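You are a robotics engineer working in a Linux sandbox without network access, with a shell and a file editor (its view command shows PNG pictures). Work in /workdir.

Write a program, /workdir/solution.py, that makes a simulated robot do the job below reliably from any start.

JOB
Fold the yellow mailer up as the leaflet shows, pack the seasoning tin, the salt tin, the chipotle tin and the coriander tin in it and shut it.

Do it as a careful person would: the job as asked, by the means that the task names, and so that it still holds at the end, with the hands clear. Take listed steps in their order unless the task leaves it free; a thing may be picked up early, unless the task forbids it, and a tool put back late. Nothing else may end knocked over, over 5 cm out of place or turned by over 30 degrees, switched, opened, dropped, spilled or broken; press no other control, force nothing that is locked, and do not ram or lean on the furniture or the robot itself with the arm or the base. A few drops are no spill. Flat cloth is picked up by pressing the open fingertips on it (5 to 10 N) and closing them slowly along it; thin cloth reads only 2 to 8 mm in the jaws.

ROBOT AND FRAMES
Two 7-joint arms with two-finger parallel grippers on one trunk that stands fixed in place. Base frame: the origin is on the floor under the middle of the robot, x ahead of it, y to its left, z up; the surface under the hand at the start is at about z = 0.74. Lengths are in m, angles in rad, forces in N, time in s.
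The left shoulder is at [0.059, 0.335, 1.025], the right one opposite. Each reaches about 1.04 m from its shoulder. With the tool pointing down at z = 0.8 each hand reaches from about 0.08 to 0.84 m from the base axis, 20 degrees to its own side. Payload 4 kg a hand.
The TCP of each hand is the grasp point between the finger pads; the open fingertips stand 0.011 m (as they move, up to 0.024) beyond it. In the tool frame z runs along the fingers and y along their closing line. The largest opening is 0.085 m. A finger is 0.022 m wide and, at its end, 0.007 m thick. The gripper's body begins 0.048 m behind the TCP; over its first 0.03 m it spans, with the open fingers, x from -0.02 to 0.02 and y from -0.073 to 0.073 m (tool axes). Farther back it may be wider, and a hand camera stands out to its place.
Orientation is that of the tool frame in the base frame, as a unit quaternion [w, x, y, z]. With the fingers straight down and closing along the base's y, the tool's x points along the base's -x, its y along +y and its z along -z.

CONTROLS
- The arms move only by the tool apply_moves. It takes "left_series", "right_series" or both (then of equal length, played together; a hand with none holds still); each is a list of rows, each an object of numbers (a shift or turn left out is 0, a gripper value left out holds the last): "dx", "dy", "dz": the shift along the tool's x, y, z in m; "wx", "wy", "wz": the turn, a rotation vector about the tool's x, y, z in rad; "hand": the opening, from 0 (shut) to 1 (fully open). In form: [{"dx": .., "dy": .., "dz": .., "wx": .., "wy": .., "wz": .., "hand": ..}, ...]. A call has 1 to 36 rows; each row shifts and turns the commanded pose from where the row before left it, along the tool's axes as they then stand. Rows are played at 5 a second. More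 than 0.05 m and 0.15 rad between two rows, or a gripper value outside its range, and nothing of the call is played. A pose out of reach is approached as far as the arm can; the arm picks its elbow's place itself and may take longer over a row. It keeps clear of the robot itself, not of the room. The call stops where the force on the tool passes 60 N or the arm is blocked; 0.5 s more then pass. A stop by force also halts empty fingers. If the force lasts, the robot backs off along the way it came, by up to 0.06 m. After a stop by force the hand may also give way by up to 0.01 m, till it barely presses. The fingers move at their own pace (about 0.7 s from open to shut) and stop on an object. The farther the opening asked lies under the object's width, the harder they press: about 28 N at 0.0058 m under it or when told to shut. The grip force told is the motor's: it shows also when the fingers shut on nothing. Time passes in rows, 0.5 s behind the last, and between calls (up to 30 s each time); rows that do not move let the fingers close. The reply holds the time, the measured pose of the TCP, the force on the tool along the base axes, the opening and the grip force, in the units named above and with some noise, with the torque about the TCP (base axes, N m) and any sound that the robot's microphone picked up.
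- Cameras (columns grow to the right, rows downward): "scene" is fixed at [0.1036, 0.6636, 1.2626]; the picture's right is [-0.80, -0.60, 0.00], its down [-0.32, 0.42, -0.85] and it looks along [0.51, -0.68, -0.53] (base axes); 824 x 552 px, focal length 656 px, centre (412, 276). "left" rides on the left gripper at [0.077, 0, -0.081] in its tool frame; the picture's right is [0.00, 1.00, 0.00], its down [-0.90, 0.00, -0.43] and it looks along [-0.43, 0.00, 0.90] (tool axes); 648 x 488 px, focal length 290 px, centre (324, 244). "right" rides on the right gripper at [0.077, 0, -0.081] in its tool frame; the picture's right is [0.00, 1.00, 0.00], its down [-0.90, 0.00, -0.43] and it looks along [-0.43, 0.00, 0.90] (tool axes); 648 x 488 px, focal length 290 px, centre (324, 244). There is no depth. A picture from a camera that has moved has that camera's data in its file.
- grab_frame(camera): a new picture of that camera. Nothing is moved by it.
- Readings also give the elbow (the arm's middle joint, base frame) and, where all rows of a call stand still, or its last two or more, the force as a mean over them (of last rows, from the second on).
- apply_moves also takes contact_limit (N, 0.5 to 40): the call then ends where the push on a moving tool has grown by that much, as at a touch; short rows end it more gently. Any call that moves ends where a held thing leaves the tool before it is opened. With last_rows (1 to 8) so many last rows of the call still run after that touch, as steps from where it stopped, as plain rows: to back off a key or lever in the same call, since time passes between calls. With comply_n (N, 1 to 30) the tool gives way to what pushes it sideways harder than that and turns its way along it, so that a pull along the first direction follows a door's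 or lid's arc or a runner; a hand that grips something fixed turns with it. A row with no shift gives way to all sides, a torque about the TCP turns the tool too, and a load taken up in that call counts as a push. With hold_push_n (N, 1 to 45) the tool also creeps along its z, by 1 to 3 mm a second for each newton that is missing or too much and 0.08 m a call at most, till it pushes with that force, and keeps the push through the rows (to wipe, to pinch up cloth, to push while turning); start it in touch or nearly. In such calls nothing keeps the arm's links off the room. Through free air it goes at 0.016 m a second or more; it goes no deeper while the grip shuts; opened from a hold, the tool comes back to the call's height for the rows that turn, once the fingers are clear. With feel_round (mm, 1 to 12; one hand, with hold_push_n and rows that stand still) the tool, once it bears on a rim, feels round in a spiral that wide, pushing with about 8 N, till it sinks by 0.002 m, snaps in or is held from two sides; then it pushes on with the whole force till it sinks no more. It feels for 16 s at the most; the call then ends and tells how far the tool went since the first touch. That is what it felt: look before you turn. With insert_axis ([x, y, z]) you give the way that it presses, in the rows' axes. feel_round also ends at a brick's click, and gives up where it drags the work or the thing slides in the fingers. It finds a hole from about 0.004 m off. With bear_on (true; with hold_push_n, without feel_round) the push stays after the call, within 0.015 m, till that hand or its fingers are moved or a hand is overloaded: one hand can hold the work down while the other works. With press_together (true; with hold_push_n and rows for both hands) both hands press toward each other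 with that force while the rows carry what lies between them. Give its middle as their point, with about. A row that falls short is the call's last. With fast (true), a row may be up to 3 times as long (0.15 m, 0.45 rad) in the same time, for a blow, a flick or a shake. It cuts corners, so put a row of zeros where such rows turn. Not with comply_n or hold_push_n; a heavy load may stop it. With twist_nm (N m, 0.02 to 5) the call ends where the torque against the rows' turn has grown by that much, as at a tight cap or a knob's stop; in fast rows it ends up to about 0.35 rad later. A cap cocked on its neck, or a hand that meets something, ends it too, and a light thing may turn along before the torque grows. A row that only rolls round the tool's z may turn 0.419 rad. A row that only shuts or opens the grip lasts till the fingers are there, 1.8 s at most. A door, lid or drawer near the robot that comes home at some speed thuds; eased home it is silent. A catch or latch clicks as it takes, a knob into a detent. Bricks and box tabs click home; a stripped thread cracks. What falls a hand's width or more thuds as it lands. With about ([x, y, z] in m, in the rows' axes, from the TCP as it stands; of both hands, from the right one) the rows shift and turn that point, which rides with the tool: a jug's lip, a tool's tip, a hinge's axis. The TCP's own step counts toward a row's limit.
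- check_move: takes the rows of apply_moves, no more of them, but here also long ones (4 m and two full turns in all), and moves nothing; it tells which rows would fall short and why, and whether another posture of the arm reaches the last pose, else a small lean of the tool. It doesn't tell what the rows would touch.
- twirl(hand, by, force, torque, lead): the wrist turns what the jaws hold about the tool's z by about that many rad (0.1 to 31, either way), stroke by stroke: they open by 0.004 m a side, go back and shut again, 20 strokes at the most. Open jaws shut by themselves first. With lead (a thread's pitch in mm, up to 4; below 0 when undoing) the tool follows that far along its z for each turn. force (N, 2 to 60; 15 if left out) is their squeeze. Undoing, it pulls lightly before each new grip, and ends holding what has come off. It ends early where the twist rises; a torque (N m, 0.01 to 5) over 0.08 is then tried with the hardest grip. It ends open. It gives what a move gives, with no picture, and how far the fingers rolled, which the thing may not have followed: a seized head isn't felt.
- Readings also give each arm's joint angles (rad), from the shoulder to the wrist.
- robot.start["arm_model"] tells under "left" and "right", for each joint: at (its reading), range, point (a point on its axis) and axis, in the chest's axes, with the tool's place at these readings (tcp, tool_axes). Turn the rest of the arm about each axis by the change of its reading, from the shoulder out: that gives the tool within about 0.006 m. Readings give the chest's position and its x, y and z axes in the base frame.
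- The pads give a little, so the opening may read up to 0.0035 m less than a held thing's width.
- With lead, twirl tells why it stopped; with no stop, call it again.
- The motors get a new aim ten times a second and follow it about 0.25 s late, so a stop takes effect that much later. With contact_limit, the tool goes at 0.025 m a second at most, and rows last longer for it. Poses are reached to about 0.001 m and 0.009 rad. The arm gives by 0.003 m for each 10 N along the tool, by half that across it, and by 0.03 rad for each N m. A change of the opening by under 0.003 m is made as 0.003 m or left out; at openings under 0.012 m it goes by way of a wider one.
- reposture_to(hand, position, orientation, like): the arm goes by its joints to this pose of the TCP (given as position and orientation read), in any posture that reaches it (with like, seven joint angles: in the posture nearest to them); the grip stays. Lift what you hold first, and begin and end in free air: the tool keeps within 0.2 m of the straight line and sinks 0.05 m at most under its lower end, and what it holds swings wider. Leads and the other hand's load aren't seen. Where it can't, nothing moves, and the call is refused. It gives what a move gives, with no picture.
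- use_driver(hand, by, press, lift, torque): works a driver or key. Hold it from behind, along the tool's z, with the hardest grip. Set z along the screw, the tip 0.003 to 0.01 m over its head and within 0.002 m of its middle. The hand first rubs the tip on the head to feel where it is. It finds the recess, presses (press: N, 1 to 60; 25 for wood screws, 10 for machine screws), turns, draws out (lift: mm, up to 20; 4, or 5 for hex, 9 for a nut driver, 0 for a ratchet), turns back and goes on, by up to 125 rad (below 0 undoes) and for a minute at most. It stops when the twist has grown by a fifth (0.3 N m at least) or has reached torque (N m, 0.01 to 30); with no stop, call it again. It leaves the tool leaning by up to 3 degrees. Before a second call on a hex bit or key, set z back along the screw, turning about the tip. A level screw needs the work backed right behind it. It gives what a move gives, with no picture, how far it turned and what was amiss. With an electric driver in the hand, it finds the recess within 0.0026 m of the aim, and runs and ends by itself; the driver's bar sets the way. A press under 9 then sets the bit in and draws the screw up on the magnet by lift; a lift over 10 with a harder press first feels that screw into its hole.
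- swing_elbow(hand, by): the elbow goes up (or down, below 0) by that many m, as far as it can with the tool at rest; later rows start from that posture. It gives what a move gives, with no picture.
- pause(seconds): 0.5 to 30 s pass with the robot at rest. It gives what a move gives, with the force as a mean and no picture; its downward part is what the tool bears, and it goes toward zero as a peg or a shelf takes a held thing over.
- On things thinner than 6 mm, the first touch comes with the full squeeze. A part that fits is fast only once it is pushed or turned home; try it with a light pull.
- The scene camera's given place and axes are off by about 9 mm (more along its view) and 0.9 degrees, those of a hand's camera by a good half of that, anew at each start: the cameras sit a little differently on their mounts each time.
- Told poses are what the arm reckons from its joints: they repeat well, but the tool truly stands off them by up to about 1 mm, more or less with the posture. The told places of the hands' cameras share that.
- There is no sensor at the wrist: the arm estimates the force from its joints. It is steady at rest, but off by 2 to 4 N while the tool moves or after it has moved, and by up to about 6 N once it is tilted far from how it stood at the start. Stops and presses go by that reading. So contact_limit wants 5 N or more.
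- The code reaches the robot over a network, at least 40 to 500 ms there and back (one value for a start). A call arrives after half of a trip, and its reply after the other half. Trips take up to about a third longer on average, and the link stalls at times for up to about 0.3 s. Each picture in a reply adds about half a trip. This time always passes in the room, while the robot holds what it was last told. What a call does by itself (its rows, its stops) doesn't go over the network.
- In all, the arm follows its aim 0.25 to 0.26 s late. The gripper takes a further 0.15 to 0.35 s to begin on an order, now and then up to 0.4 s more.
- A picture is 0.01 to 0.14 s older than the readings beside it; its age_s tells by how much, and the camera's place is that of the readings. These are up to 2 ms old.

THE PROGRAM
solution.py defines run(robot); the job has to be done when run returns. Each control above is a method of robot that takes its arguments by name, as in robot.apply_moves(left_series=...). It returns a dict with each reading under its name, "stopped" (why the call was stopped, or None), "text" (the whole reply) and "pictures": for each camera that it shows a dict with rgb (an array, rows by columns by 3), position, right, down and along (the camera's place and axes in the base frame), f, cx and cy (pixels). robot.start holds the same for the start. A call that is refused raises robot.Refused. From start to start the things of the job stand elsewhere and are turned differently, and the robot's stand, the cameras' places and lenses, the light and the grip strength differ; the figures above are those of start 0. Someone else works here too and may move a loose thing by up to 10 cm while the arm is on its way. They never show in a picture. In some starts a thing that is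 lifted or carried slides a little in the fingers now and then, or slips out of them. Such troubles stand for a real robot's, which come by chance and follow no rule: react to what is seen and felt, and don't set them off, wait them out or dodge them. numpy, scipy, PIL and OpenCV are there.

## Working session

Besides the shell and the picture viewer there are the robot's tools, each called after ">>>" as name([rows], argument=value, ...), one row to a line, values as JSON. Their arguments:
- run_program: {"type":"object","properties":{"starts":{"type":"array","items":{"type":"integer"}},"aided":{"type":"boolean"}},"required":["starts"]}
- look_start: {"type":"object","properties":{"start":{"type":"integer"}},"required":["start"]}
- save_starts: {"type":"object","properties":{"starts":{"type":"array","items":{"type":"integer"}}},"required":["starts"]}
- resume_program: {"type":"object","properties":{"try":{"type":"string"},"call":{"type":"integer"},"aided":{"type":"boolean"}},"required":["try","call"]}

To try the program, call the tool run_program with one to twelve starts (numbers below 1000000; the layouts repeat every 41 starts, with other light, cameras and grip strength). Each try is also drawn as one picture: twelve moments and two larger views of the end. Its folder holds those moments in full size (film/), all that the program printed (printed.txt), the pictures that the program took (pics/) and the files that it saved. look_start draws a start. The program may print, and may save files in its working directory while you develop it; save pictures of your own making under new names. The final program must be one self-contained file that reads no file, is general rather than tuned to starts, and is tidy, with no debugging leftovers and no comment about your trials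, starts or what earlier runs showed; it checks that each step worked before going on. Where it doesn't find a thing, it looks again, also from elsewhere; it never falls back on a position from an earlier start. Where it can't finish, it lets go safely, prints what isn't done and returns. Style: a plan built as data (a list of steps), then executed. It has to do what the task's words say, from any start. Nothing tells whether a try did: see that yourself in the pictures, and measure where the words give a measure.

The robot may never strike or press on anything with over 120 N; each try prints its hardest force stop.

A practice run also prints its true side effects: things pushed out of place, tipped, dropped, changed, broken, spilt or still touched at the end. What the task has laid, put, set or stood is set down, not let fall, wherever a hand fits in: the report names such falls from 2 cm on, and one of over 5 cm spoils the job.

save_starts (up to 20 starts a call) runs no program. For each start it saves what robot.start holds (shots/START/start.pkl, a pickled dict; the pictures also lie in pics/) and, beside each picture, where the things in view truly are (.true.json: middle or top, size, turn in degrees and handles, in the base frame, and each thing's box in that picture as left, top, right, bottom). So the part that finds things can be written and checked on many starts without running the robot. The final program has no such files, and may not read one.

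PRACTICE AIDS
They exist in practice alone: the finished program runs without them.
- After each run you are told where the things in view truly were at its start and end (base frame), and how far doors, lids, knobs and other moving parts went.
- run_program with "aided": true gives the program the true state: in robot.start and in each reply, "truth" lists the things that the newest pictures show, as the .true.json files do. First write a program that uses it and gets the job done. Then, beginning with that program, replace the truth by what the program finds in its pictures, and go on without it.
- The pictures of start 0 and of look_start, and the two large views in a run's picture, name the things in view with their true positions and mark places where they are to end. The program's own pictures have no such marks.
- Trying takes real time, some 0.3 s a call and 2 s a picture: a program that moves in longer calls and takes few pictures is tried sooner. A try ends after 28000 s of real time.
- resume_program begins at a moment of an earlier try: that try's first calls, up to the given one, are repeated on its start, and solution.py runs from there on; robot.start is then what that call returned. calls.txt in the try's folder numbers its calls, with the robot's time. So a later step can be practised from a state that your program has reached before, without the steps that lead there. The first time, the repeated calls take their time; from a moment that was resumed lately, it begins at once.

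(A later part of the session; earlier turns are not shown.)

```bash
cd /workdir && ls && wc -l src/*.py && cat src/g_plan.py && cat par.json && cat stub_drop.py
```

```text
J
L
S
__pycache__
an.py
build.sh
data.py
dev.py
devrun.py
ed.py
el.py
el2.py
el3.py
el4.py
fake.py
final.py
final_v1.py
final_v2.py
final_v3.py
g2.py
geo.py
ik.py
jj.py
kit.py
model.py
mont.py
par.json
pics
rec.py
runs
shots
solution.py
src
st1.py
st2.py
st3.py
start0
stub_drop.py
stub_full.py
summ.py
t1.py
t2.py
vl.py
vm.py
vs.py
vt.py
wl.py
wl2.py
xp.py
  148 src/a_geo.py
  157 src/b_arms.py
  389 src/c_eyes.py
  164 src/d_job.py
  316 src/e_prepare.py
  490 src/f_fold.py
   84 src/g_plan.py
 1748 total


# ---------------------------------------------------------------- the plan

Step = namedtuple("Step", "name action creases done tries essential", defaults=[4, True])


def at_least(limit, *creases):
    return lambda job: all(job.angle(name) >= limit for name in creases)


def prepare(job):
    clear_work_place(job)
    square_up(job)


def make_plan():
    """Each step: what it does, the creases to measure afterwards with their ranges, and when it is done."""
    walls = {"front": (50, 110), "back": (50, 110)}
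    centring = Step("slide the mailer to the middle", bring_back, {}, lambda job: lies_at(job, work_place(job, 150), 3))
    plan = [Step("find the blank and the tins", survey, {}, lambda job: job.table is not None),
            Step("lay the blank square, clear of the tins", prepare, {},
                 lambda job: lies_at(job, work_place(job, 280), 1.5) and not tins_in_the_way(job)),
            Step("raise the back wall", raise_back_wall, {"back": (0, 100)}, at_least(38, "back")),
            Step("set the back wall upright", set_back_wall,
                 {"back": (30, 120), **dict.fromkeys(both("back ear"), (-60, 10))}, at_least(76, "back")),
            centring,
            Step("set the front wall upright", set_front_wall,
                 {"front": (0, 120), **dict.fromkeys(both("front ear"), (-60, 10))}, at_least(76, "front"))]
    for side in SIDES:
        ears = [part("front ear", side), part("back ear", side)]
        plan.append(Step(f"fold the {NAME[side]} ears in", partial(fold_ears, side=side),
                         {**walls, **dict.fromkeys(ears, (-60, 120))}, at_least(62, *ears)))
    plan.append(Step("right the front and back walls", partial(right_walls, side=LEFT), walls, at_least(85, *walls)))
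    for side in SIDES:
        plan.append(Step(f"roll the {NAME[side]} side wall", partial(roll_side, side=side),
                         {part("outer", side): (0, 95)}, lambda job, side=side: side in job.rolled))
    plan.append(Step("press the tabs home", press_tabs_home, walls,
                     lambda job: job.presses and job.arms.clicks >= 2, tries=2, essential=False))
    for name in TINS:
        plan.append(Step(f"pack the {name} tin", partial(pack, name=name), {},
                         lambda job, name=name: name in job.packed, tries=6))
    plan.append(centring._replace(essential=False))
    plan.append(Step("bend the tuck flap", bend_flap, {"flap": (0, 120)}, at_least(40, "flap")))
    for side in SIDES:
        wing = part("wing", side)
        plan.append(Step(f"bend the {wing} in", partial(bend_wing, side=side), {wing: (0, 130)}, at_least(82, wing)))
    plan.append(Step("shut the lid", shut_lid, {}, lambda job: lid_tilt(job) > 85))
    return plan


def attempt(name, action, *arguments):
    try:
        action(*arguments)
    except Trouble as trouble:
        print(f"{name}: {trouble}")
        return False
    return True


def carry_out(job, step):
    for _ in range(step.tries):
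        if step.done(job):
            break
        if not attempt(step.name, step.action, job):
            if not any(attempt("get clear", job.get_clear) for _ in range(3)):
                return False
        if job.place is not None:
            attempt("look at the mailer", job.look, step.creases)
    return step.done(job)


def run(robot):
    job, plan = Job(robot), make_plan()
    undone = []
    for index, step in enumerate(plan):
        if not carry_out(job, step):
            undone += plan[index:] if step.essential else [step]
            if step.essential:
                break
    if undone:
        print("Not done: " + "; ".join(step.name for step in undone))
    else:
        print("The mailer is folded, packed and shut.")
[{"state":"068_start46/state_366.pkl","seasoning":[60],"salt":[150],"chipotle":[122],"coriander":[64]},{"state":"068_start22/state_330.pkl","seasoning":[95],"salt":[135],"chipotle":[84],"coriander":[108]}]
import sys; sys.path.insert(0,'/workdir')
import devrun, json, os
from devrun import *
import final as F
def run(robot):
    Q=json.load(open('/workdir/par.json')); P=Q.pop(0); json.dump(Q,open('/workdir/par.json','w'))
    state=P.pop('state'); until=P.pop('until',None); cur={}
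    def where(job,name):
        t=job.arms.robot.T.get(name+' tin'); c=t['centre']
        return name,job.local(vec(-c[1]*1000,c[0]*1000,0)).round(),'z',round(c[2]*1000-740),'yaw',round(wrap(t['yaw']+90-job.place[2],180)),'tilt',t['tilt']
    go=Job.go
    def go2(job,side,poses,step=40,**kw):
        name=cur.get('name')
        if len(poses)==2 and poses[1].tip[2]==OVER_WALL and abs(poses[0].tip[0])==135 and P.get(name):
            x=P[name].pop(0); b,e=poses; w=TINS[name][0]
            end=side*e.tip[0]
            xs=np.arange(225,end-1,-25.); xs=xs+(x-xs[abs(xs-x).argmin()])
            go(job,side,[Pose(vec(side*max(u,end),2,np.interp(u,(135,245),(OVER_WALL,35))),b.axes,b.gap if u>x else w+5) for u in xs]+[e._replace(gap=w+5)]*2,26)
            go(job,side,[e]*3); log('DROP',name,x,'hand',side); return
        return go(job,side,poses,step,**kw)
    Job.go=go2
    pk=F.pack
    def pack2(job,name):
        cur['name']=name
        try: pk(job,name)
        finally: log('  after pack',*where(job,name),'packed',job.packed.get(name))
    F.pack=pack2
    sk=F.seek_in_box
    def sk2(job,shot,name):
        a=sk(job,shot,name); log('  seek',a,'true',*where(job,name)); return a
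    F.seek_in_box=sk2
    dg=F.nudge
    def dg2(job,side,start,goal):
        dg(job,side,start,goal); log('  nudge',side,vec(*start),vec(*goal))
    F.nudge=dg2
    pc=F.pull_clear
    def pc2(job,name,place,on_edge=False):
        pc(job,name,place,on_edge); job.shots(); log('  pulled',job.local(place),on_edge,*where(job,name))
    F.pull_clear=pc2
    plan=make_plan(); plan=plan[[s.name for s in plan].index('pack the seasoning tin'):]
    job=main(robot,state='/workdir/runs/'+state,plan=plan,until=until)
    for n in TINS: log('END',*where(job,n))
```

```bash
cd /workdir && cat src/a_geo.py src/b_arms.py src/d_job.py
```

```text
"""Folds a flat mailer into a box, packs four tins in it and shuts it.

Lengths are in mm and angles in degrees. The world frame has X to the robot's right, Y ahead and Z up from
the table. The mailer's frame has its origin under the middle of the floor and Y toward the lid. A side is
+1 (right) or -1 (left); hand poses are written for the right hand and mirrored for the left.
"""
import re
from collections import namedtuple
from contextlib import suppress
from functools import partial

import cv2
import numpy as np
from scipy.optimize import least_squares
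from scipy.spatial.transform import Rotation

RIGHT, LEFT = 1, -1
SIDES = (RIGHT, LEFT)
NAME = {RIGHT: "right", LEFT: "left"}


class Trouble(Exception):
    """A step did not go as planned."""


class OutOfReach(Trouble):
    """An arm came short of a pose, without meeting anything."""


# ---------------------------------------------------------------- geometry

def vec(*values):
    return np.array(values, float)


def rotation(rotvec):
    return Rotation.from_rotvec(rotvec).as_matrix()


def rotvec(matrix):
    return Rotation.from_matrix(matrix).as_rotvec()


def rot_x(angle):
    return rotation([np.radians(angle), 0, 0])


def rot_y(angle):
    return rotation([0, np.radians(angle), 0])


def rot_z(angle):
    return rotation([0, 0, np.radians(angle)])


def unit(angle):
    return vec(np.cos(np.radians(angle)), np.sin(np.radians(angle)))


def wrap(angle, period=360):
    return (angle + period / 2) % period - period / 2


def rectangle(x0, x1, y0, y1):
    return [(x0, y0), (x1, y0), (x1, y1), (x0, y1)]


BASE_TO_WORLD = rot_z(90)
TABLE = vec(0, 0, 740)


def to_world(position):
    return BASE_TO_WORLD @ (1000 * np.asarray(position, float)) - TABLE


# ---------------------------------------------------------------- the mailer and the tins

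BOARD = 2.8
HALF_DEPTH = 51.4
BOX_HEIGHT = 59
Panel = namedtuple("Panel", "parent hinge outward outline")


def part(name, side):
    return f"{NAME[side]} {name}"


def both(name):
    return [part(name, side) for side in SIDES]


def make_panels():
    """The blank's convex panels as they lie flat, each hinged to its parent."""
    flap = [(73, 208.9), (73, 245), (68, 256), (58, 260)]
    ear = [(84.9, 54), (128, 54), (132, 58), (132, 92), (107, 106), (84.9, 106)]
    wing = [(77.2, 112), (89, 115), (101, 122), (111, 131), (119, 141), (125, 153), (125, 178), (92, 201), (77.2, 204)]
    inner = [(153.2, -49), (209.5, -46), (209.5, 46), (153.2, 49)]
    table = [("floor", None, None, None, rectangle(-88.3, 88.3, -51.4, 51.4)),
             ("front", "floor", (0, -51.4), (0, -1), rectangle(-85, 85, -109.5, -51.4)),
             ("back", "floor", (0, 51.4), (0, 1), rectangle(-85, 85, 51.4, 109.2)),
             ("lid", "back", (0, 109.2), (0, 1), rectangle(-77.2, 77.2, 109.2, 208.9)),
             ("flap", "lid", (0, 208.9), (0, 1), flap + [(-x, y) for x, y in flap[::-1]])]
    for side in SIDES:
        for name, parent, outline in (("back ear", "back", ear),
                                      ("front ear", "front", [(x, -y) for x, y in ear]),
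                                      ("wing", "lid", wing),
                                      ("outer", "floor", rectangle(88.3, 146.3, -52.5, 52.5)),
                                      ("top", part("outer", side), rectangle(146.3, 153.2, -49, 49)),
                                      ("inner", part("top", side), inner)):
            table.append((part(name, side), parent, (side * outline[0][0], 0), (side, 0),
                          [(side * x, y) for x, y in outline]))
    panels = {}
    for name, parent, hinge, outward, outline in table:
        outline = np.array(outline, float)
        if cv2.contourArea(outline.astype(np.float32), oriented=True) < 0:
            outline = outline[::-1]
        panels[name] = Panel(parent, hinge, outward, outline)
    return panels


PANELS = make_panels()
TINS = {"seasoning": (34, 70), "salt": (32, 60), "chipotle": (34, 70), "coriander": (32, 60)}
TIN_HEIGHT = 18


def fold(angles):
    """Rotation and shift that carry each panel from the flat blank to its place at these crease angles."""
    frames = {"floor": (np.eye(3), np.zeros(3))}
    for name, panel in PANELS.items():
        if panel.parent:
            axes, shift = frames[panel.parent]
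            if angles.get(name):
                turn = rotation(np.radians(angles[name]) * vec(panel.outward[1], -panel.outward[0], 0))
                hinge = vec(*panel.hinge, BOARD / 2)
                axes, shift = axes @ turn, shift + axes @ (hinge - turn @ hinge)
            frames[name] = (axes, shift)
    return frames


def spot(angles, name, x, y):
    """Where the blank's point (x, y) on a panel gets to."""
    axes, shift = fold(angles)[name]
    return axes @ vec(x, y, BOARD / 2) + shift


def place_points(place, points):
    """Points of a frame that stands at place = (X, Y, yaw), in the world."""
    return points @ rot_z(place[2]).T + vec(place[0], place[1], 0)


# ---------------------------------------------------------------- the arms

Pose = namedtuple("Pose", "tip axes gap")
FULL_GAP = 85
DOWN = np.diag([-1.0, 1.0, -1.0])
ELBOW_HIGH = [-0.6, 0.4, -0.9, 1.9, 0.0, 0.9, 2.6]
ELBOW_WIDE = [-0.8, 0.9, -1.6, 1.9, 0.8, 1.2, 1.9]


def tool(side, yaw, azimuth=0, lean=0):
    """Fingers down. Yaw 0 has the camera inward, 90 in front. Azimuth 0 leans the hand outward, 90 ahead."""
    if side == LEFT:
        yaw, azimuth = 180 - yaw, 180 - azimuth
    return rot_z(azimuth) @ rot_y(lean) @ rot_z(yaw - azimuth) @ DOWN


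def pose(side, x, y, z, yaw=0, azimuth=0, lean=0, gap=0):
    return Pose(vec(side * x, y, z), tool(side, yaw, azimuth, lean), gap)


def attitude(side, axes):
    """The tool's lean (a rotation vector) and its yaw, counted within the wrist's range, in radians."""
    _, _, z, w = Rotation.from_matrix(axes @ DOWN).as_quat()
    middle = -50 if side == RIGHT else 230
    yaw = middle + wrap(np.degrees(2 * np.arctan2(z, w)) - middle)
    return vec(*rotvec(axes @ DOWN @ rot_z(-yaw))[:2], np.radians(yaw))


def shifted(p, x=0, y=0, z=0):
    return p._replace(tip=p.tip + vec(x, y, z))


def drawn_back(p, distance):
    return p._replace(tip=p.tip - distance * p.axes[:, 2])


def fingertips(gap):
    """From the TCP to the middle between the fingertips, in the tool's axes."""
    return vec(0, 0, np.sqrt(57.5 ** 2 - (gap / 2 - 5.7) ** 2) - 33)


def tcp(p):
    return p.tip - p.axes @ fingertips(p.gap)


class Arms:
    """Moves the fingertips through poses in the world and keeps the newest readings."""

    def __init__(self, robot):
        self.robot = robot
        self.reply = robot.start
        self.clicks = 0
        self.aim = {side: self.measured(side) for side in SIDES}

    def call(self, control, **arguments):
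        try:
            reply = getattr(self.robot, control)(**arguments)
        except self.robot.Refused as refusal:
            raise Trouble(f"{control} was refused: {refusal}") from refusal
        self.clicks += reply["text"].count("click")
        if "left_position" in reply:
            self.reply = reply
        return reply

    def measured(self, side):
        reading = lambda name: self.reply[f"{NAME[side]}_{name}"]
        axes = BASE_TO_WORLD @ Rotation.from_quat(np.roll(reading("orientation"), -1)).as_matrix()
        gap = min(1000 * reading("finger_gap"), FULL_GAP)
        return Pose(to_world(reading("position")) + axes @ fingertips(gap), axes, gap)

    def adopt(self, side):
        """Takes the measured pose for the commanded one: after a stop, and in free air against drift."""
        now, gap = self.measured(side), self.aim[side].gap
        self.aim[side] = Pose(tcp(now) + now.axes @ fingertips(gap), now.axes, gap)

    def wait(self, seconds):
        self.call("pause", seconds=seconds)

    def divide(self, paths, step, ramp):
        """The paths as rows of poses no farther apart than step."""
        rows, last = [], {side: self.aim[side] for side in paths}
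        for goals in zip(*paths.values()):
            goals = dict(zip(paths, goals))
            turns = {side: attitude(side, goals[side].axes) - attitude(side, last[side].axes) for side in paths}
            length = max(max(np.linalg.norm(tcp(goals[side]) - tcp(last[side])) / step,
                             np.linalg.norm(turns[side]) / 0.12) for side in paths)
            count = max(1, int(np.ceil(length - 1e-6)))
            for share in np.arange(1, count + 1) / count:
                row = {}
                for side, goal in goals.items():
                    start = last[side]
                    *lean, yaw = attitude(side, start.axes) + share * turns[side]
                    axes = rotation([*lean, 0]) @ rotation([0, 0, yaw]) @ DOWN
                    gap = start.gap + share * (goal.gap - start.gap) if ramp else goal.gap
                    row[side] = Pose(tcp(start) + share * (tcp(goal) - tcp(start)) + axes @ fingertips(gap), axes, gap)
                rows.append(row)
            last = goals
        return rows

    def series(self, side, rows):
        series, last = [], self.aim[side]
        for row in rows:
            goal = row[side]
            shift = last.axes.T @ (tcp(goal) - tcp(last)) / 1000
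            values = [*shift, *rotvec(last.axes.T @ goal.axes), np.clip(goal.gap / FULL_GAP, 0, 1)]
            series.append(dict(zip(("dx", "dy", "dz", "wx", "wy", "wz", "hand"), map(float, values))))
            last = goal
        return series

    def move(self, paths, step=40, ramp=False, **options):
        """Plays paths = {side: poses} to their end, or to a touch that the options ask for."""
        rows = self.divide(paths, step, ramp)
        while rows:
            played = rows[:36]
            reply = self.call("apply_moves", **options,
                              **{f"{NAME[side]}_series": self.series(side, played) for side in paths})
            stop = reply["stopped"]
            if stop:
                number = re.search(r"stopped in row (\d+)", reply["text"])
                played = played[:max(1, int(number.group(1)))] if number else played
            self.aim.update(played[-1])
            rows = rows[len(played):]
            missed = [side for side in paths if np.linalg.norm(tcp(self.measured(side)) - tcp(self.aim[side])) > 6]
            short = "out of reach" in reply["text"]
            if stop or short:
                for side in paths:
                    self.adopt(side)
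            if stop and "held thing" in stop:
                rows = self.divide({side: [played[-1][side]] for side in paths}, step, ramp) + rows
            elif stop and "as was asked" in stop:
                return
            elif stop:
                raise Trouble(stop)
            elif short and missed:
                raise OutOfReach("a pose is out of reach")

    def reaches(self, side, poses):
        rows = self.divide({side: poses}, 100, False)
        rows = rows[::-1][::1 + len(rows) // 36][::-1]
        return "short" not in self.call("check_move", **{f"{NAME[side]}_series": self.series(side, rows)})["text"]

    def joints(self, side):
        return vec(*self.reply[f"{NAME[side]}_joint angles"])

    def reposture(self, side, goal, like=ELBOW_HIGH):
        """Goes to a pose in free air by the joints, into the posture nearest to the given one."""
        position = BASE_TO_WORLD.T @ (tcp(goal) + TABLE) / 1000
        orientation = np.roll(Rotation.from_matrix(BASE_TO_WORLD.T @ goal.axes).as_quat(), 1)
        try:
            self.call("reposture_to", hand=NAME[side], position=position.tolist(),
                      orientation=orientation.tolist(), like=like)
        except Trouble as trouble:
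            print(f"The {NAME[side]} arm keeps its posture: {trouble}")
        else:
            self.adopt(side)


# ---------------------------------------------------------------- what is known, and moves in the mailer's frame

def rest_pose(side):
    return pose(side, 200, -20, 190, 78, 0, 18)


def touch(angles, name, x, y, axes, off=0):
    """The pose in which the shut fingertips touch a panel's outer face at the blank's point (x, y)."""
    normal = -fold(angles)[name][0][:, 2]
    across, along = abs(axes.T @ normal)[:2]
    stand_off = BOARD / 2 + 9 * across + 4.5 * along + 2 * np.hypot(across, along) + off
    return Pose(spot(angles, name, x, y) + normal * stand_off, axes, 0)


class Job:
    def __init__(self, robot):
        self.arms = Arms(robot)
        self.wood = {}
        self.mount_errors = {side: np.zeros(6) for side in SIDES}
        self.table = None
        self.place = None
        self.angles = {}
        self.rolled = set()
        self.presses = 0
        self.tins = {}
        self.dropped = set()
        self.packed = {}
        self.stacks = {side: 0 for side in SIDES}

    def angle(self, name):
        return self.angles.get(name, 0)

    def picture(self, side):
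        return self.arms.call("grab_frame", camera=NAME[side])["pictures"][NAME[side]]

    def shots(self, sides=SIDES):
        for side in SIDES:
            if self.arms.aim[side].tip[2] > 35:
                self.arms.adopt(side)
        return [Shot(self.picture(side), side, self.wood[side], self.mount_errors[side]) for side in sides]

    def look(self, scans=(), sides=SIDES):
        """Measures the mailer anew; scans = {crease: (low, high)} are searched over their whole range.
        Returns how far the mailer had moved."""
        shots, scans = self.shots(sides), dict(scans)
        known = ~np.any([carried_by(name) for name in scans] + [RIM.panel < 0], axis=0)

        def share(place):
            found, expected = agreement(shots, place, self.angles, known, 3.0)
            return found / (expected + 10)

        place = fit_mailer(shots, self.place, self.angles, chosen=known)[0]
        if share(place) < 0.55:
            elsewhere = find_place(shots, self.angles, self.place, 120, 40)
            place = max(place, fit_mailer(shots, elsewhere, self.angles, chosen=known)[0], key=share)
        if share(place) < 0.3:
            raise Trouble("the mailer is not seen as it should be")
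        angles = dict(self.angles)
        for name, (low, high) in scans.items():
            angles[name] = scan_crease(shots, place, angles, name, low, high)
        before = self.place
        free = [name for name in angles if name in scans or name in ("front", "back")]
        self.place, self.angles = fit_mailer(shots, place, angles, free, (5, 3, 2))
        return np.linalg.norm(self.place[:2] - before[:2]) + 2 * abs(wrap(self.place[2] - before[2]))

    def measure(self, side, crease, low, high):
        """Measures one crease from close by, while the mailer is held in its place."""
        self.angles[crease] = scan_crease(self.shots([side]), self.place, self.angles, crease, low, high)
        return self.angles[crease]

    def check_unmoved(self, side):
        if self.look(sides=[side]) > 25:
            raise Trouble("the mailer has been moved")

    def find_tin(self, shots, name, around, reach):
        """The place of a tin on the table, or None. One that has been dropped may lie overturned."""
        place = find_tin(shots, name, around, reach)
        if place is None and name in self.dropped:
            return self.on_table(metal_patches(shots, vec(*TINS[name]) - 3, TIN_HEIGHT, around, reach))
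        return place

    def on_table(self, places):
        """The first of these places that is on the free table and not in the box, or None."""
        for place in places:
            if TableMap.value(self.table.to_rim, place) > 10 and not (abs(self.local(place)) < (90, 53)).all():
                return place
        return None

    def in_mailer(self, p):
        turn = rot_z(-self.place[2])
        return Pose(turn @ (p.tip - vec(*self.place[:2], 0)), turn @ p.axes, p.gap)

    def local(self, place):
        return (rot_z(-self.place[2]) @ vec(*(place - self.place)[:2], 0))[:2]

    def in_world(self, p):
        return Pose(place_points(self.place, p.tip), rot_z(self.place[2]) @ p.axes, p.gap)

    def aim(self, side):
        return self.in_mailer(self.arms.aim[side])

    def together(self, paths, step=40, **options):
        paths = {side: [self.in_world(p) for p in poses] for side, poses in paths.items()}
        self.arms.move(paths, step, **options)

    def go(self, side, poses, step=40, **options):
        self.together({side: poses}, step, **options)

    def lift(self, side, height, step=40):
        self.go(side, [shifted(self.aim(side), z=height)], step)

    def draw_back(self, side, distance):
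        self.go(side, [drawn_back(self.aim(side), distance)])

    def set_gap(self, side, gap):
        self.go(side, [self.aim(side)._replace(gap=gap)] * 3)

    def rest(self, *sides):
        self.together({side: [rest_pose(side)] for side in sides or SIDES})
        for side in sides or SIDES:
            self.settle(side, ELBOW_HIGH)

    def settle(self, side, like):
        """Gives a resting arm a known posture, so that its elbow stays off the trunk and the room."""
        change = abs(self.arms.joints(side) - like).max()
        if change > 0.4:
            p = shifted(rest_pose(side), side * 80, 0, 110) if change > 1.3 else rest_pose(side)
            self.go(side, [p])
            self.arms.reposture(side, self.in_world(p), like)
            self.go(side, [rest_pose(side)])

    def hold(self, side, p, depth, approach=()):
        """Presses the fingertips on flat board at the pose's x and y, where a last look shows it to be."""
        height = BOARD + 11 * abs(p.axes[2, 0]) + (p.gap / 2 + 6.5) * abs(p.axes[2, 1])
        p = p._replace(tip=vec(*p.tip[:2], height))
        self.go(side, [*approach] or [shifted(p, z=95)])
        self.check_unmoved(-side)
        self.go(side, [shifted(p, z=6)], 20)
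        self.go(side, [shifted(p, z=-depth)], 8)
        if abs(self.in_mailer(self.arms.measured(side)).tip[2] - height) > 8:
            raise Trouble("the holding fingers did not land on the board")

    def get_clear(self):
        """Lets go and takes both hands up and aside."""
        for side in SIDES:
            width = self.arms.measured(side).gap
            if width > self.arms.aim[side].gap + 2:
                self.arms.move({side: [self.arms.aim[side]._replace(gap=min(width + 14, FULL_GAP))] * 3})
        for side in SIDES:
            p = self.arms.aim[side]
            if p.tip[2] < 200:
                with suppress(OutOfReach):
                    self.arms.move({side: [drawn_back(p, 70)]}, 15)
                p = self.arms.aim[side]
                with suppress(OutOfReach):
                    self.arms.move({side: [shifted(p, z=max(0, 200 - p.tip[2]))]}, 15)
        for side in sorted(SIDES, key=lambda side: -side * self.arms.aim[side].tip[0]):
            goal = pose(side, 280, 420, 300, 80)
            with suppress(OutOfReach):
                self.arms.move({side: [self.arms.aim[side]._replace(tip=goal.tip)]})
            self.arms.reposture(side, goal)
        self.arms.move({side: [pose(side, 220, 420, 240, 78, 0, 18)] for side in SIDES})
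```

```bash
cd /workdir && cat src/f_fold.py
```

```text
# ---------------------------------------------------------------- folding

CREASE_TIME = 7


def lift_edge(job, side, hinge, outward, axes, radius, squeeze, top, brace=0):
    """Presses the side of the shut fingers against a flat panel's edge and takes it up by friction."""
    def at(angle, distance, height=-2):
        run, rise = distance * unit(angle)
        return Pose(vec(*hinge, height + rise) + (run + 6.5) * vec(*outward, 0), axes, 0)

    job.go(side, [at(0, radius + 7, 100)])
    job.look(sides=[side])
    job.go(side, [at(0, radius + 7, 40), at(0, radius + 7, 7), at(0, radius + 7, 7)], 25)
    job.arms.adopt(side)
    job.go(side, [at(0, radius + 7)], 10)
    job.go(side, [at(0, radius - 4)], 3)
    felt = job.in_mailer(job.arms.measured(side)).tip - at(0, radius).tip
    pressed = radius + felt[:2] @ outward - squeeze
    job.together({side: [at(0, pressed)], -side: [shifted(job.aim(-side), *(brace * vec(*outward)))]}, 3)
    job.go(side, [at(angle, pressed) for angle in top * np.linspace(0, 1, 11)[1:] ** 1.4], 7)
    job.arms.wait(3)
    job.go(side, [at(top, radius + 20), at(0.55 * top, radius + 35)], 15)


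def arc(at, start, end):
    return [at(angle) for angle in np.linspace(start, end, 2 + int(abs(end - start) / 12))]


def sweep(job, side, at, start, end, step=8):
    job.go(side, arc(at, start, end), step)


def overfold(job, side, at, start, top, end, seconds=CREASE_TIME):
    """Pushes a panel well past its place and keeps it there, so that it springs back to about a right angle."""
    sweep(job, side, at, start, top)
    if seconds:
        job.arms.wait(seconds)
    sweep(job, side, at, top, end, 12)


def rod(angle):
    """The left fingers under the lid's wing, with the back wall at this angle."""
    return touch({"back": angle}, "left wing", -98, 190, tool(LEFT, 88, 8, 52), off=8)


def raise_back_wall(job):
    """Creases the back hinge by lifting the front of the blank, then gets under the lid and lifts that."""
    if job.angle("back") < 13:
        job.hold(LEFT, pose(LEFT, -15, 82, 0, 0, 0, 35), 19)
        lift_edge(job, RIGHT, (25, HALF_DEPTH), (0, -1), tool(RIGHT, 0, 90, 5), 161, 4, 50)
        job.go(RIGHT, [pose(RIGHT, 60, -150, 150, 0, 0, 20), pose(RIGHT, 60, -30, 150, 80, 10, 28),
                       pose(RIGHT, 60, -30, 60, 95, 10, 28)])
        job.together({RIGHT: [pose(RIGHT, 60, -30, 12, 95, 10, 28)], LEFT: [pose(LEFT, 60, 70, 110, 0, 0, 35)]}, 8)
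        job.go(RIGHT, [pose(RIGHT, 60, -30, -10, 95, 10, 28)], 8)
        job.rest(LEFT)
        job.angles["back"] = 20
    else:
        job.hold(RIGHT, pose(RIGHT, 60, -30, 0, 95, 10, 28), 15)
    job.look({"back": (0, 70)}, [LEFT])
    if job.angle("back") < 13:
        raise Trouble("the front of the blank did not come up")
    entry = pose(LEFT, 150, 185, 14, 88, 8, 52)
    job.go(LEFT, [shifted(entry, z=110), entry])
    job.go(LEFT, [pose(LEFT, 92, 188, 14, 88, 8, 52)], 10)
    overfold(job, LEFT, rod, 20, 102, 35, 3)
    job.draw_back(LEFT, 80)
    job.lift(RIGHT, 60)
    job.rest()
    job.angles["back"] = 52


def set_back_wall(job):
    """Leans the lid far forward over the floor while the other hand holds the flat side wall down."""
    def pushing(angle):
        x, y, off, azimuth, lean = (np.interp(angle, (98, 101, 104, 108, 114, 122, 130, 139), column) for column in (
            (98, 85, 75, 62, 55, 45, 35, 30), (190, 170, 140, 112, 97, 97, 97, 97), (8, 4, 1, 0, 0, 0, 0, 0),
            (8, 25, 25, 25, 25, 25, 25, 25), (52, 52, 52, 52, 52, 52, 42, 42)))
        return touch({"back": angle}, "back", -x, y, tool(LEFT, 88, azimuth, lean), off)

    job.hold(RIGHT, pose(RIGHT, 162, 0, 0, -180, 0, 16, 66), 18)
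    start = job.angle("back") - 14
    job.go(LEFT, [shifted(drawn_back(rod(start), 90), z=40), drawn_back(rod(start), 60), rod(start)])
    sweep(job, LEFT, rod, start, 98, 12)
    job.go(LEFT, [pushing(angle) for angle in (101, 104, 108, 114, 122, 130, 139, 149, 158)], 8)
    job.arms.wait(CREASE_TIME)
    sweep(job, LEFT, lambda angle: touch({"back": angle}, "back", -30, 97, tool(LEFT, 88, 25, 42)), 158, 80, 12)
    free = job.aim(LEFT)
    job.together({LEFT: [shifted(free, -60, 15, 60), shifted(free, -170, 15, 90)],
                  RIGHT: [shifted(job.aim(RIGHT), z=height) for height in (40, 100)]})
    job.rest()
    job.angles.update({"back": 87, **dict.fromkeys(both("back ear"), -20)})


def set_front_wall(job):
    def pushing(angle, lean=25, radius=45):
        return touch({"front": angle}, "front", -64, -HALF_DEPTH - radius, tool(RIGHT, -180, -30, lean))

    holder = pose(LEFT, 90, 19, 0, 88, -10, 38)
    job.hold(LEFT, holder, 24, [shifted(holder, -80, -14, 100), shifted(holder, -20, -4, 40), shifted(holder, z=25)])
    job.go(RIGHT, [pose(RIGHT, 140, -125, 150, -90), pose(RIGHT, 60, -135, 110, -180, 90, 5)])
    if job.angle("front") < 18:
        lift_edge(job, RIGHT, (-76, -HALF_DEPTH), (0, -1), tool(RIGHT, -180, 90, 5), 58, 7, 58, brace=3)
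        job.angles["front"] = 28
        if job.measure(RIGHT, "front", 0, 70) < 15:
            raise Trouble("the front wall did not come up")
    job.go(RIGHT, [pushing(25, 0, 85), pushing(10, 25, 75)], 20)
    overfold(job, RIGHT, pushing, 11, 158, 70)
    job.together({RIGHT: [drawn_back(job.aim(RIGHT), 60), pose(RIGHT, 150, -120, 130, -90, 0, 10)],
                  LEFT: [shifted(job.aim(LEFT), z=30), drawn_back(shifted(job.aim(LEFT), z=30), 130)]})
    job.rest()
    job.angles.update({"front": 88, **dict.fromkeys(both("front ear"), -20)})


def hold_floor(job, side, x=12, lean=17):
    p = pose(side, x, -8, 0, 85, -10, lean)
    job.hold(side, p, 20, [shifted(p, side * 130, -7, 120), shifted(p, z=100)])


def release_floor(job, side):
    job.lift(side, 125)
    job.go(side, [pose(side, 150, -15, 130, 82, 0, 20), rest_pose(side)])


def fold_ears(job, side, top=148):
    """Swings the two ears of one side in, each pushed low at its far end."""
    walls = {wall: min(91, job.angle(wall)) for wall in ("front", "back")}
    back, front = part("back ear", side), part("front ear", side)
    reach = lambda angle: side * np.interp(angle, (60, 140), (121, 124))

    def behind(angle):
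        swing = np.interp(angle, (0, 60, 135), (10, 0, -25))
        return touch({**walls, back: angle}, back, reach(angle), 70, tool(side, 83 + 0.85 * min(swing, 0), swing, 51))

    def before(angle):
        axes = tool(side, 85, np.interp(angle, (0, 90), (-85, 0)), np.interp(angle, (0, 90), (15, 22)))
        return touch({**walls, front: angle}, front, reach(angle), -66, axes)

    hold_floor(job, -side)
    if job.angle(back) < 62:
        job.go(side, [pose(side, 175, 70, 110, 83, 10, 35), pose(side, 155, 100, 35, 83, 15, 51),
                      pose(side, 120, 98, 20, 83, 10, 51)])
        overfold(job, side, behind, 0, top, 60)
        job.go(side, [pose(side, 140, 25, 30, 83, 0, 46), pose(side, 175, 0, 110, 83, 0, 25), rest_pose(side)])
    if job.angle(front) < 62:
        job.settle(side, ELBOW_WIDE)
        job.go(side, [pose(side, 160, -40, 100, 85, 0, 15), shifted(before(-55), z=70), before(-55)])
        overfold(job, side, before, -55, top, 60)
        job.draw_back(side, 70)
        job.rest(side)
    release_floor(job, -side)
    job.angles.update({back: 87, front: 87, **{wall: angle - 4 for wall, angle in walls.items()}})


def right_walls(job, side, top=96):
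    """Folding the ears has pushed the front and back walls out; this sets them upright again."""
    behind = lambda angle: touch({"back": angle}, "back", side * 65, 100, tool(side, 87, 20, 55))
    before = lambda angle: touch({"front": angle}, "front", side * 45, -100, tool(side, 85, -60, 12))
    round_back = [pose(side, 195, 0, 110, 85, 0, 35), pose(side, 195, 60, 70, 87, 10, 55),
                  pose(side, 160, 110, 65, 87, 20, 55)]
    hold_floor(job, -side, 25, 14)
    job.go(side, round_back + [behind(60)])
    overfold(job, side, behind, 60, top, 65, 3)
    job.go(side, round_back[::-1] + [pose(side, 160, -40, 120, 85, 0, 15), shifted(before(55), z=60), before(55)])
    overfold(job, side, before, 55, top, 60, 3)
    job.lift(side, 70)
    job.rest(side)
    release_floor(job, -side)
    job.angles.update(front=87, back=86)


def straddle(side, x, z, lean, gap):
    """Open fingers astride a side wall, the outer one's tip at (x, z)."""
    middle = vec(x, z) - gap / 2 * unit(-lean)
    return Pose(vec(side * middle[0], -10, middle[1]), rot_x(3) @ tool(side, 90, 0, lean), gap)


def hold_for_side(job, side):
    """Holds the mailer with the other hand: by the finished side wall, or else by the floor."""
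    if -side not in job.rolled:
        return hold_floor(job, -side, 25, 14)
    job.go(-side, [straddle(-side, 98, 100, 0, 26)])
    job.check_unmoved(side)
    job.go(-side, [straddle(-side, 98, 100, 0, 26), straddle(-side, 98, 24, 0, 26)], 15)
    job.go(-side, [straddle(-side, 86.5, 24, 0, 3)])
    job.go(-side, [straddle(-side, 86.5, 18, 0, 3)], 3)


def release_after_side(job, side):
    job.rest(side)
    if -side in job.rolled:
        job.set_gap(-side, 26)
    release_floor(job, -side)


def rolled_angles(side):
    return {part(name, side): angle for name, angle in (
        ("outer", 90), ("top", 83), ("inner", 97), ("front ear", 90), ("back ear", 90))}


def roll_side(job, side):
    """Raises an outer side wall, tips its inner wall over the ears and pinches it down until the tab is in."""
    outer, top, inner = (part(name, side) for name in ("outer", "top", "inner"))

    def pushing(outer_angle, top_angle, inner_angle, x):
        angles = {outer: outer_angle, top: top_angle, inner: inner_angle}
        return touch(angles, inner, side * x, -12, tool(side, 87, -8, 32))

    hold_for_side(job, side)
    if job.angle(outer) < 35:
        if job.angle(outer) + job.angle(top) + job.angle(inner) < 6:
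            lift_edge(job, side, (side * 150, -8), (side, 0), tool(side, 85, 180, 5), 59.5, 5.5, 45)
            job.angles.update({inner: 10})
            if job.measure(side, inner, -10, 60) < 5:
                raise Trouble("the side wall did not come up")
        job.go(side, [shifted(pushing(0, 0, 25, 240), z=30), pushing(0, 0, 25, 240), pushing(0, 0, 7, 225)], 20)
        job.go(side, [pushing(0, 0, 9, 205), *(pushing(angle, 5, 20, 200) for angle in (0, 10, 20, 35, 50)),
                      pushing(65, 6, 24, 192), pushing(80, 6, 24, 180), pushing(92, 6, 24, 172)], 12)
        job.go(side, [pushing(97, *knee) for knee in ((20, 25, 173), (40, 28, 177), (60, 35, 183), (75, 50, 190))], 6)
        job.arms.wait(5)
        job.draw_back(side, 70)
    entry = straddle(side, 130, 30, 30, FULL_GAP)
    job.go(side, [drawn_back(entry, 85)._replace(gap=job.aim(side).gap)])
    job.set_gap(side, FULL_GAP)
    job.go(side, [entry], 15)
    job.go(side, [straddle(side, *stage, FULL_GAP) for stage in ((115, 35, 35), (102, 40, 42), (90, 42, 48))], 10)
    for z, lean, gap in ((42, 45, 68), (42, 30, 56), (36, 18, 46), (26, 11, 35),
                         (16, 4, 31), (9, 0, 29), (10, 0, 22), (13, 0, 12)):
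        job.go(side, [straddle(side, 90, z, lean, gap)] * 2, 8, ramp=True)
    job.go(side, [straddle(side, 87, 14, 0, 3)] * 2)
    job.arms.wait(3)
    pinched = job.arms.measured(side).gap < 11.5
    job.go(side, [straddle(side, 98, 14, 0, 28)] * 3, 8)
    job.lift(side, 100, 20)
    release_after_side(job, side)
    job.angles.update(rolled_angles(side))
    job.look({outer: (0, 95)})
    if pinched and job.angle(outer) > 84:
        job.rolled.add(side)
        job.angles.update(rolled_angles(side))


def press_tabs_home(job):
    """Presses on the tops of the rolled side walls; if that was in vain, rights the other walls first."""
    if job.presses:
        right_walls(job, LEFT)
    job.presses += 1
    for side in SIDES:
        on_top = pose(side, 84, -4, 61, 85, 0, 6)
        job.go(side, [shifted(on_top, z=60)])
        job.check_unmoved(-side)
        job.go(side, [shifted(on_top, z=8)], 20)
        job.go(side, [shifted(on_top, z=-13)], 4)
        job.arms.wait(3)
        job.lift(side, 70, 20)
        job.rest(side)


# ---------------------------------------------------------------- packing

SLOT_X, SLOT_Y = 25, 3
BESIDE_STACK = 49
OVER_WALL = BOX_HEIGHT + 17


def seen_in_box(job, shot, name, height):
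    place = find_tin([shot], name, job.place, (50, 20), height, least=0.55)
    return None if place is None else job.local(place)


def seek_in_box(job, shot, name):
    """Where a dropped tin lies in the box, whichever way up, or None."""
    at = seen_in_box(job, shot, name, BOARD + 1.5 * TIN_HEIGHT)
    if at is not None:
        return at if abs(at[0]) < 80 else None
    for other, at in job.packed.items():
        shot.hide(lay(job.place, tin_outline(other, (*at, 0), 3)), BOARD + 2 * TIN_HEIGHT)
    points = grid(span(0, 78, 1), span(0, 45, 1), BOARD + TIN_HEIGHT)
    goods, = overlay([shot], place_points(job.place, points), lambda shot: shot.goods)
    goods = cv2.morphologyEx(np.uint8(goods > 0.5), cv2.MORPH_OPEN, disc(5))
    return points[goods > 0].mean(axis=0)[:2] if goods.sum() > 300 else None


def view_from_above(job, side):
    """A picture of the inside of the box and of the table along one of its sides."""
    job.look(sides=[-side])
    p = Pose(vec(side * 60, 0, 135), rot_x(PACKING_LEAN) @ tool(side, 85), 0)
    job.go(side, [job.aim(side)._replace(tip=vec(*job.aim(side).tip[:2], 135)), p])
    shots = job.shots([side])
    job.rest(side)
    return shots[0]


def nudge(job, side, start, shift):
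    """Lowers the shut fingers into the box and moves them along: beside a tin they push it, on it they drag it."""
    above = pose(side, side * start[0], start[1], BOX_HEIGHT + 5, 85, -25, 34)
    job.go(side, [shifted(above, z=70)])
    job.go(side, [above], 20)
    job.go(side, [shifted(above, z=-BOX_HEIGHT)], 4, contact_limit=6)
    p = shifted(job.aim(side), z=-2.5 if job.aim(side).tip[2] > TIN_HEIGHT else 3)
    job.go(side, [p, shifted(p, *shift), shifted(p, *shift)], 5)
    job.lift(side, 135 - p.tip[2], 20)
    job.rest(side)


def slide_into_place(job, name, side, at):
    """Slides a tin that has fallen into the box out of the way of the lid's wings and flap."""
    column = RIGHT if at[0] > 0 else LEFT
    beside = job.stacks[column] and abs(at[0]) > BESIDE_STACK + 3
    goal = column * (BESIDE_STACK if beside else SLOT_X)
    for _ in range(3):
        too_far = column * (at[0] - goal)
        if -10 < too_far < 5 and at[1] > SLOT_Y - 8:
            break
        start = (column * min(abs(at[0]) + 26, 71), at[1]) if too_far >= 5 else at
        nudge(job, -column, start, (goal - at[0] - 2 * column, max(SLOT_Y - at[1], 0)))
        at = seek_in_box(job, view_from_above(job, side), name)
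        if at is None:
            raise Trouble(f"the {name} tin is no longer seen in the box")
    job.packed[name] = at
    job.stacks[column] += not beside


def retrieve(job, name, side):
    """Looks for a tin that has missed its slot: in the box, beside it, or standing on its edge there."""
    job.dropped.add(name)
    shot = view_from_above(job, side)
    at = seek_in_box(job, shot, name)
    if at is not None:
        return slide_into_place(job, name, side, at)
    search_table(job, [shot], [name])
    width, length = TINS[name]
    beside = place_points(job.place, vec(side * 165, 0, 0))
    place = job.on_table(metal_patches([shot], (9, length - 3), width, beside, (40, 40)))
    if name not in job.tins and place is not None:
        pull_clear(job, name, place, on_edge=True)


def pack(job, name):
    grasp = take(job, name, True)
    if grasp is None:
        put_aside(job, name)
        grasp = take(job, name, True)
        if grasp is None:
            raise Trouble(f"the {name} tin can't be taken by its sides")
    side, column = grasp.side, min(LEFT, RIGHT, key=job.stacks.get)
    goal, floor = vec(column * SLOT_X, SLOT_Y), BOARD + job.stacks[column] * TIN_HEIGHT
    slot = Pose(vec(goal[0], goal[1] - PACKING_LEAN / 6, floor + grasp.pose.tip[2]),
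                rot_x(PACKING_LEAN) @ tool(side, 90), grasp.pose.gap)
    beside = Pose(vec(side * CLEAR_OF_BOX, 0, 35), rot_x(PACKING_LEAN) @ tool(side, 80), slot.gap)
    by_wall = slot._replace(tip=vec(side * 135, 0, OVER_WALL))
    try:
        job.go(side, [beside], 30)
        job.look(sides=[-side])
        if holding(job, grasp):
            job.go(side, [by_wall, slot._replace(tip=vec(*slot.tip[:2], OVER_WALL))], 25)
        set_down(job, name, grasp, job.in_world(slot))
    except Trouble:
        if name in job.tins and holding(job, grasp):
            if abs(job.aim(side).tip[0]) < 135:
                job.lift(side, OVER_WALL - job.aim(side).tip[2], 20)
                job.go(side, [by_wall, beside], 25)
            stand_aside(job, name, grasp)
        raise
    at = seen_in_box(job, job.shots([side])[0], name, floor + TIN_HEIGHT)
    if at is None or np.linalg.norm(at - goal) > 10:
        return retrieve(job, name, side)
    job.packed[name] = at
    job.stacks[column] += 1
    job.go(side, [job.aim(side)._replace(tip=vec(side * 160, -10, 140))])
    job.rest(side)


# ---------------------------------------------------------------- the lid

FLAP_SET = 52


def upright_lid(job):
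    return {name: job.angle(name) for name in ("back", "lid")}


def bend_flap(job, top=110):
    """Bends the tuck flap only so far that its spring, against the front wall, will keep the lid shut."""
    def gripping(gap):
        return Pose(spot(upright_lid(job), "lid", -62, 165), tool(LEFT, 0, 0, 75), gap)

    def pushing(angle):
        axes = tool(RIGHT, 85, -90, np.interp(angle, (0, 90), (-10, 8)))
        return touch({**upright_lid(job), "flap": angle}, "flap", 5, 249, axes)

    job.go(LEFT, [pose(LEFT, 220, 0, 150, 45, 0, 45, 30), drawn_back(gripping(30), 95)])
    job.check_unmoved(RIGHT)
    job.go(LEFT, [drawn_back(gripping(30), 95), gripping(30)], 15)
    job.go(LEFT, [gripping(0)])
    start = job.angle("flap") - 25
    first, aloft = pushing(start), pose(RIGHT, 170, 0, 240, 80, 0, 10)
    job.go(RIGHT, [aloft, first._replace(tip=vec(40, first.tip[1], 240)), first])
    overfold(job, RIGHT, pushing, start, top, 45, 0)
    job.go(RIGHT, [job.aim(RIGHT)._replace(tip=vec(*job.aim(RIGHT).tip[:2], 240)), aloft])
    job.set_gap(LEFT, 30)
    job.draw_back(LEFT, 110)
    job.rest()
    job.angles["flap"] = FLAP_SET


def bend_wing(job, side, top=172, dwell_rows=9):
    """Lays a wing flat against the lid while the other hand presses on the lid's top edge.
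    The time spent there sets the crease, so it is counted in the rows of a single call."""
    wing, beside = part("wing", side), pose(side, 220, 20, 150, -95, 0, 40)

    def pressing(height):
        return Pose(spot(upright_lid(job), "lid", side * 5, 208.9) + vec(0, -3, height), tool(-side, 85, 0, 15), 0)

    def pushing(angle):
        axes = tool(side, -95, np.interp(angle, (0, 90, 170), (10, 0, -4)), 72)
        return touch({**upright_lid(job), wing: angle}, wing, side * 112, 151, axes)

    job.go(-side, [pose(-side, 150, 20, 215, 82, 0, 20), pressing(50)])
    job.check_unmoved(side)
    job.go(-side, [pressing(25), pressing(8)])
    job.go(-side, [pressing(-8)], 4)
    start = job.angle(wing) - 25
    job.go(side, [beside, drawn_back(pushing(start), 80), pushing(start)])
    if job.arms.measured(-side).tip[2] < pressing(-5).tip[2]:
        raise Trouble("the holding fingers slipped off the lid")
    sweep(job, side, pushing, start, 115)
    job.go(side, arc(pushing, 115, top) + [pushing(top)] * dwell_rows + arc(pushing, top, 115)[1:], 10)
    sweep(job, side, pushing, 115, 55, 12)
    job.together({side: [drawn_back(job.aim(side), 80), beside],
                  -side: [pressing(55), pose(-side, 150, 20, 215, 82, 0, 20)]})
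    job.rest()
    job.angles[wing] = 94


def lid_tilt(job):
    return job.angle("back") + job.angle("lid") - 90


def measure_lid(job):
    """The flap stands out in front of a lid that has come up again, and is held in under one that is down."""
    job.look({"lid": (0, 92)})
    shots = job.shots()
    options = [{**job.angles, "lid": lid, "flap": flap}
               for flap, lids in ((FLAP_SET, span(45, 45, 2.5)), (90, span(75, 15, 2.5))) for lid in lids]
    job.angles = min(options, key=lambda angles: outline_misfit(shots, job.place, angles) - angles["lid"])


def shut_lid(job):
    """Brings the lid down between two fingers, the front one tucking the flap in behind the front wall."""
    def between(front, z, gap, lean=0):
        y, z = vec(front, z) + gap / 2 * unit(lean)
        return pose(RIGHT, -25, y, z, 0, -90, lean, gap)

    def tucking(lid, flap, gap):
        angles = {"back": job.angle("back"), "lid": lid + 90 - job.angle("back"), "flap": flap}
        _, y, z = spot(angles, "flap", 0, 239) - BOARD / 2 * fold(angles)["flap"][0][:, 2]
        return between(y, z - 1.5, gap)

    def backstop(off):
        return touch(upright_lid(job), "back", -28, 81, tool(LEFT, 87, 25, 55), off)

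    round_back = [pose(LEFT, 195, 0, 110, 85, 0, 35), pose(LEFT, 195, 70, 70, 87, 10, 55),
                  shifted(backstop(25), -60, 10, 30), backstop(15)]
    job.look()
    job.go(LEFT, round_back)
    job.go(LEFT, [backstop(0.5)], 5)
    tilt = lid_tilt(job)
    tucked = tilt > 62 and job.angle("flap") > 75
    first = between(-66, 85, 75) if tucked else tucking(tilt, job.angle("flap"), 56)
    job.go(RIGHT, [pose(RIGHT, 120, 0, 240, 45, 0, 0, first.gap), shifted(first, z=45), shifted(first, z=15)])
    if not tucked:
        way = ((2, 80, 56), (10, 85, 56), (20, 85, 54), (30, 85, 50), (38, 88, 45), (44, 97, 45), (49, 106, 46))
        job.go(RIGHT, [tucking(max(lid, min(tilt, 49)), flap, gap) for lid, flap, gap in way], 4, ramp=True)
        for stage in ((-36, 91, 45, 4), (-36, 82, 45, 8), (-36, 72, 46, 13), (-39, 67, 49, 13), (-52, 72, 61, 2)):
            job.go(RIGHT, [between(*stage)] * 2, 4, ramp=True)
    for stage in ((-60, 70, 69), (-66, 66, 75), (-66, 60, 75), (-66, 53, 75)):
        job.go(RIGHT, [between(*stage)] * 2, 4, ramp=True)
    job.arms.wait(CREASE_TIME + 3)
    job.lift(RIGHT, 15, 4)
    job.lift(RIGHT, 140)
    job.rest(RIGHT)
    job.go(LEFT, round_back[:0:-1] + [pose(LEFT, 195, 20, 70, 87, 10, 55)])
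    job.arms.wait(5)
    job.angles.update(lid=90, flap=90)
    measure_lid(job)
    job.go(LEFT, round_back[:1])
    job.rest(LEFT)
```

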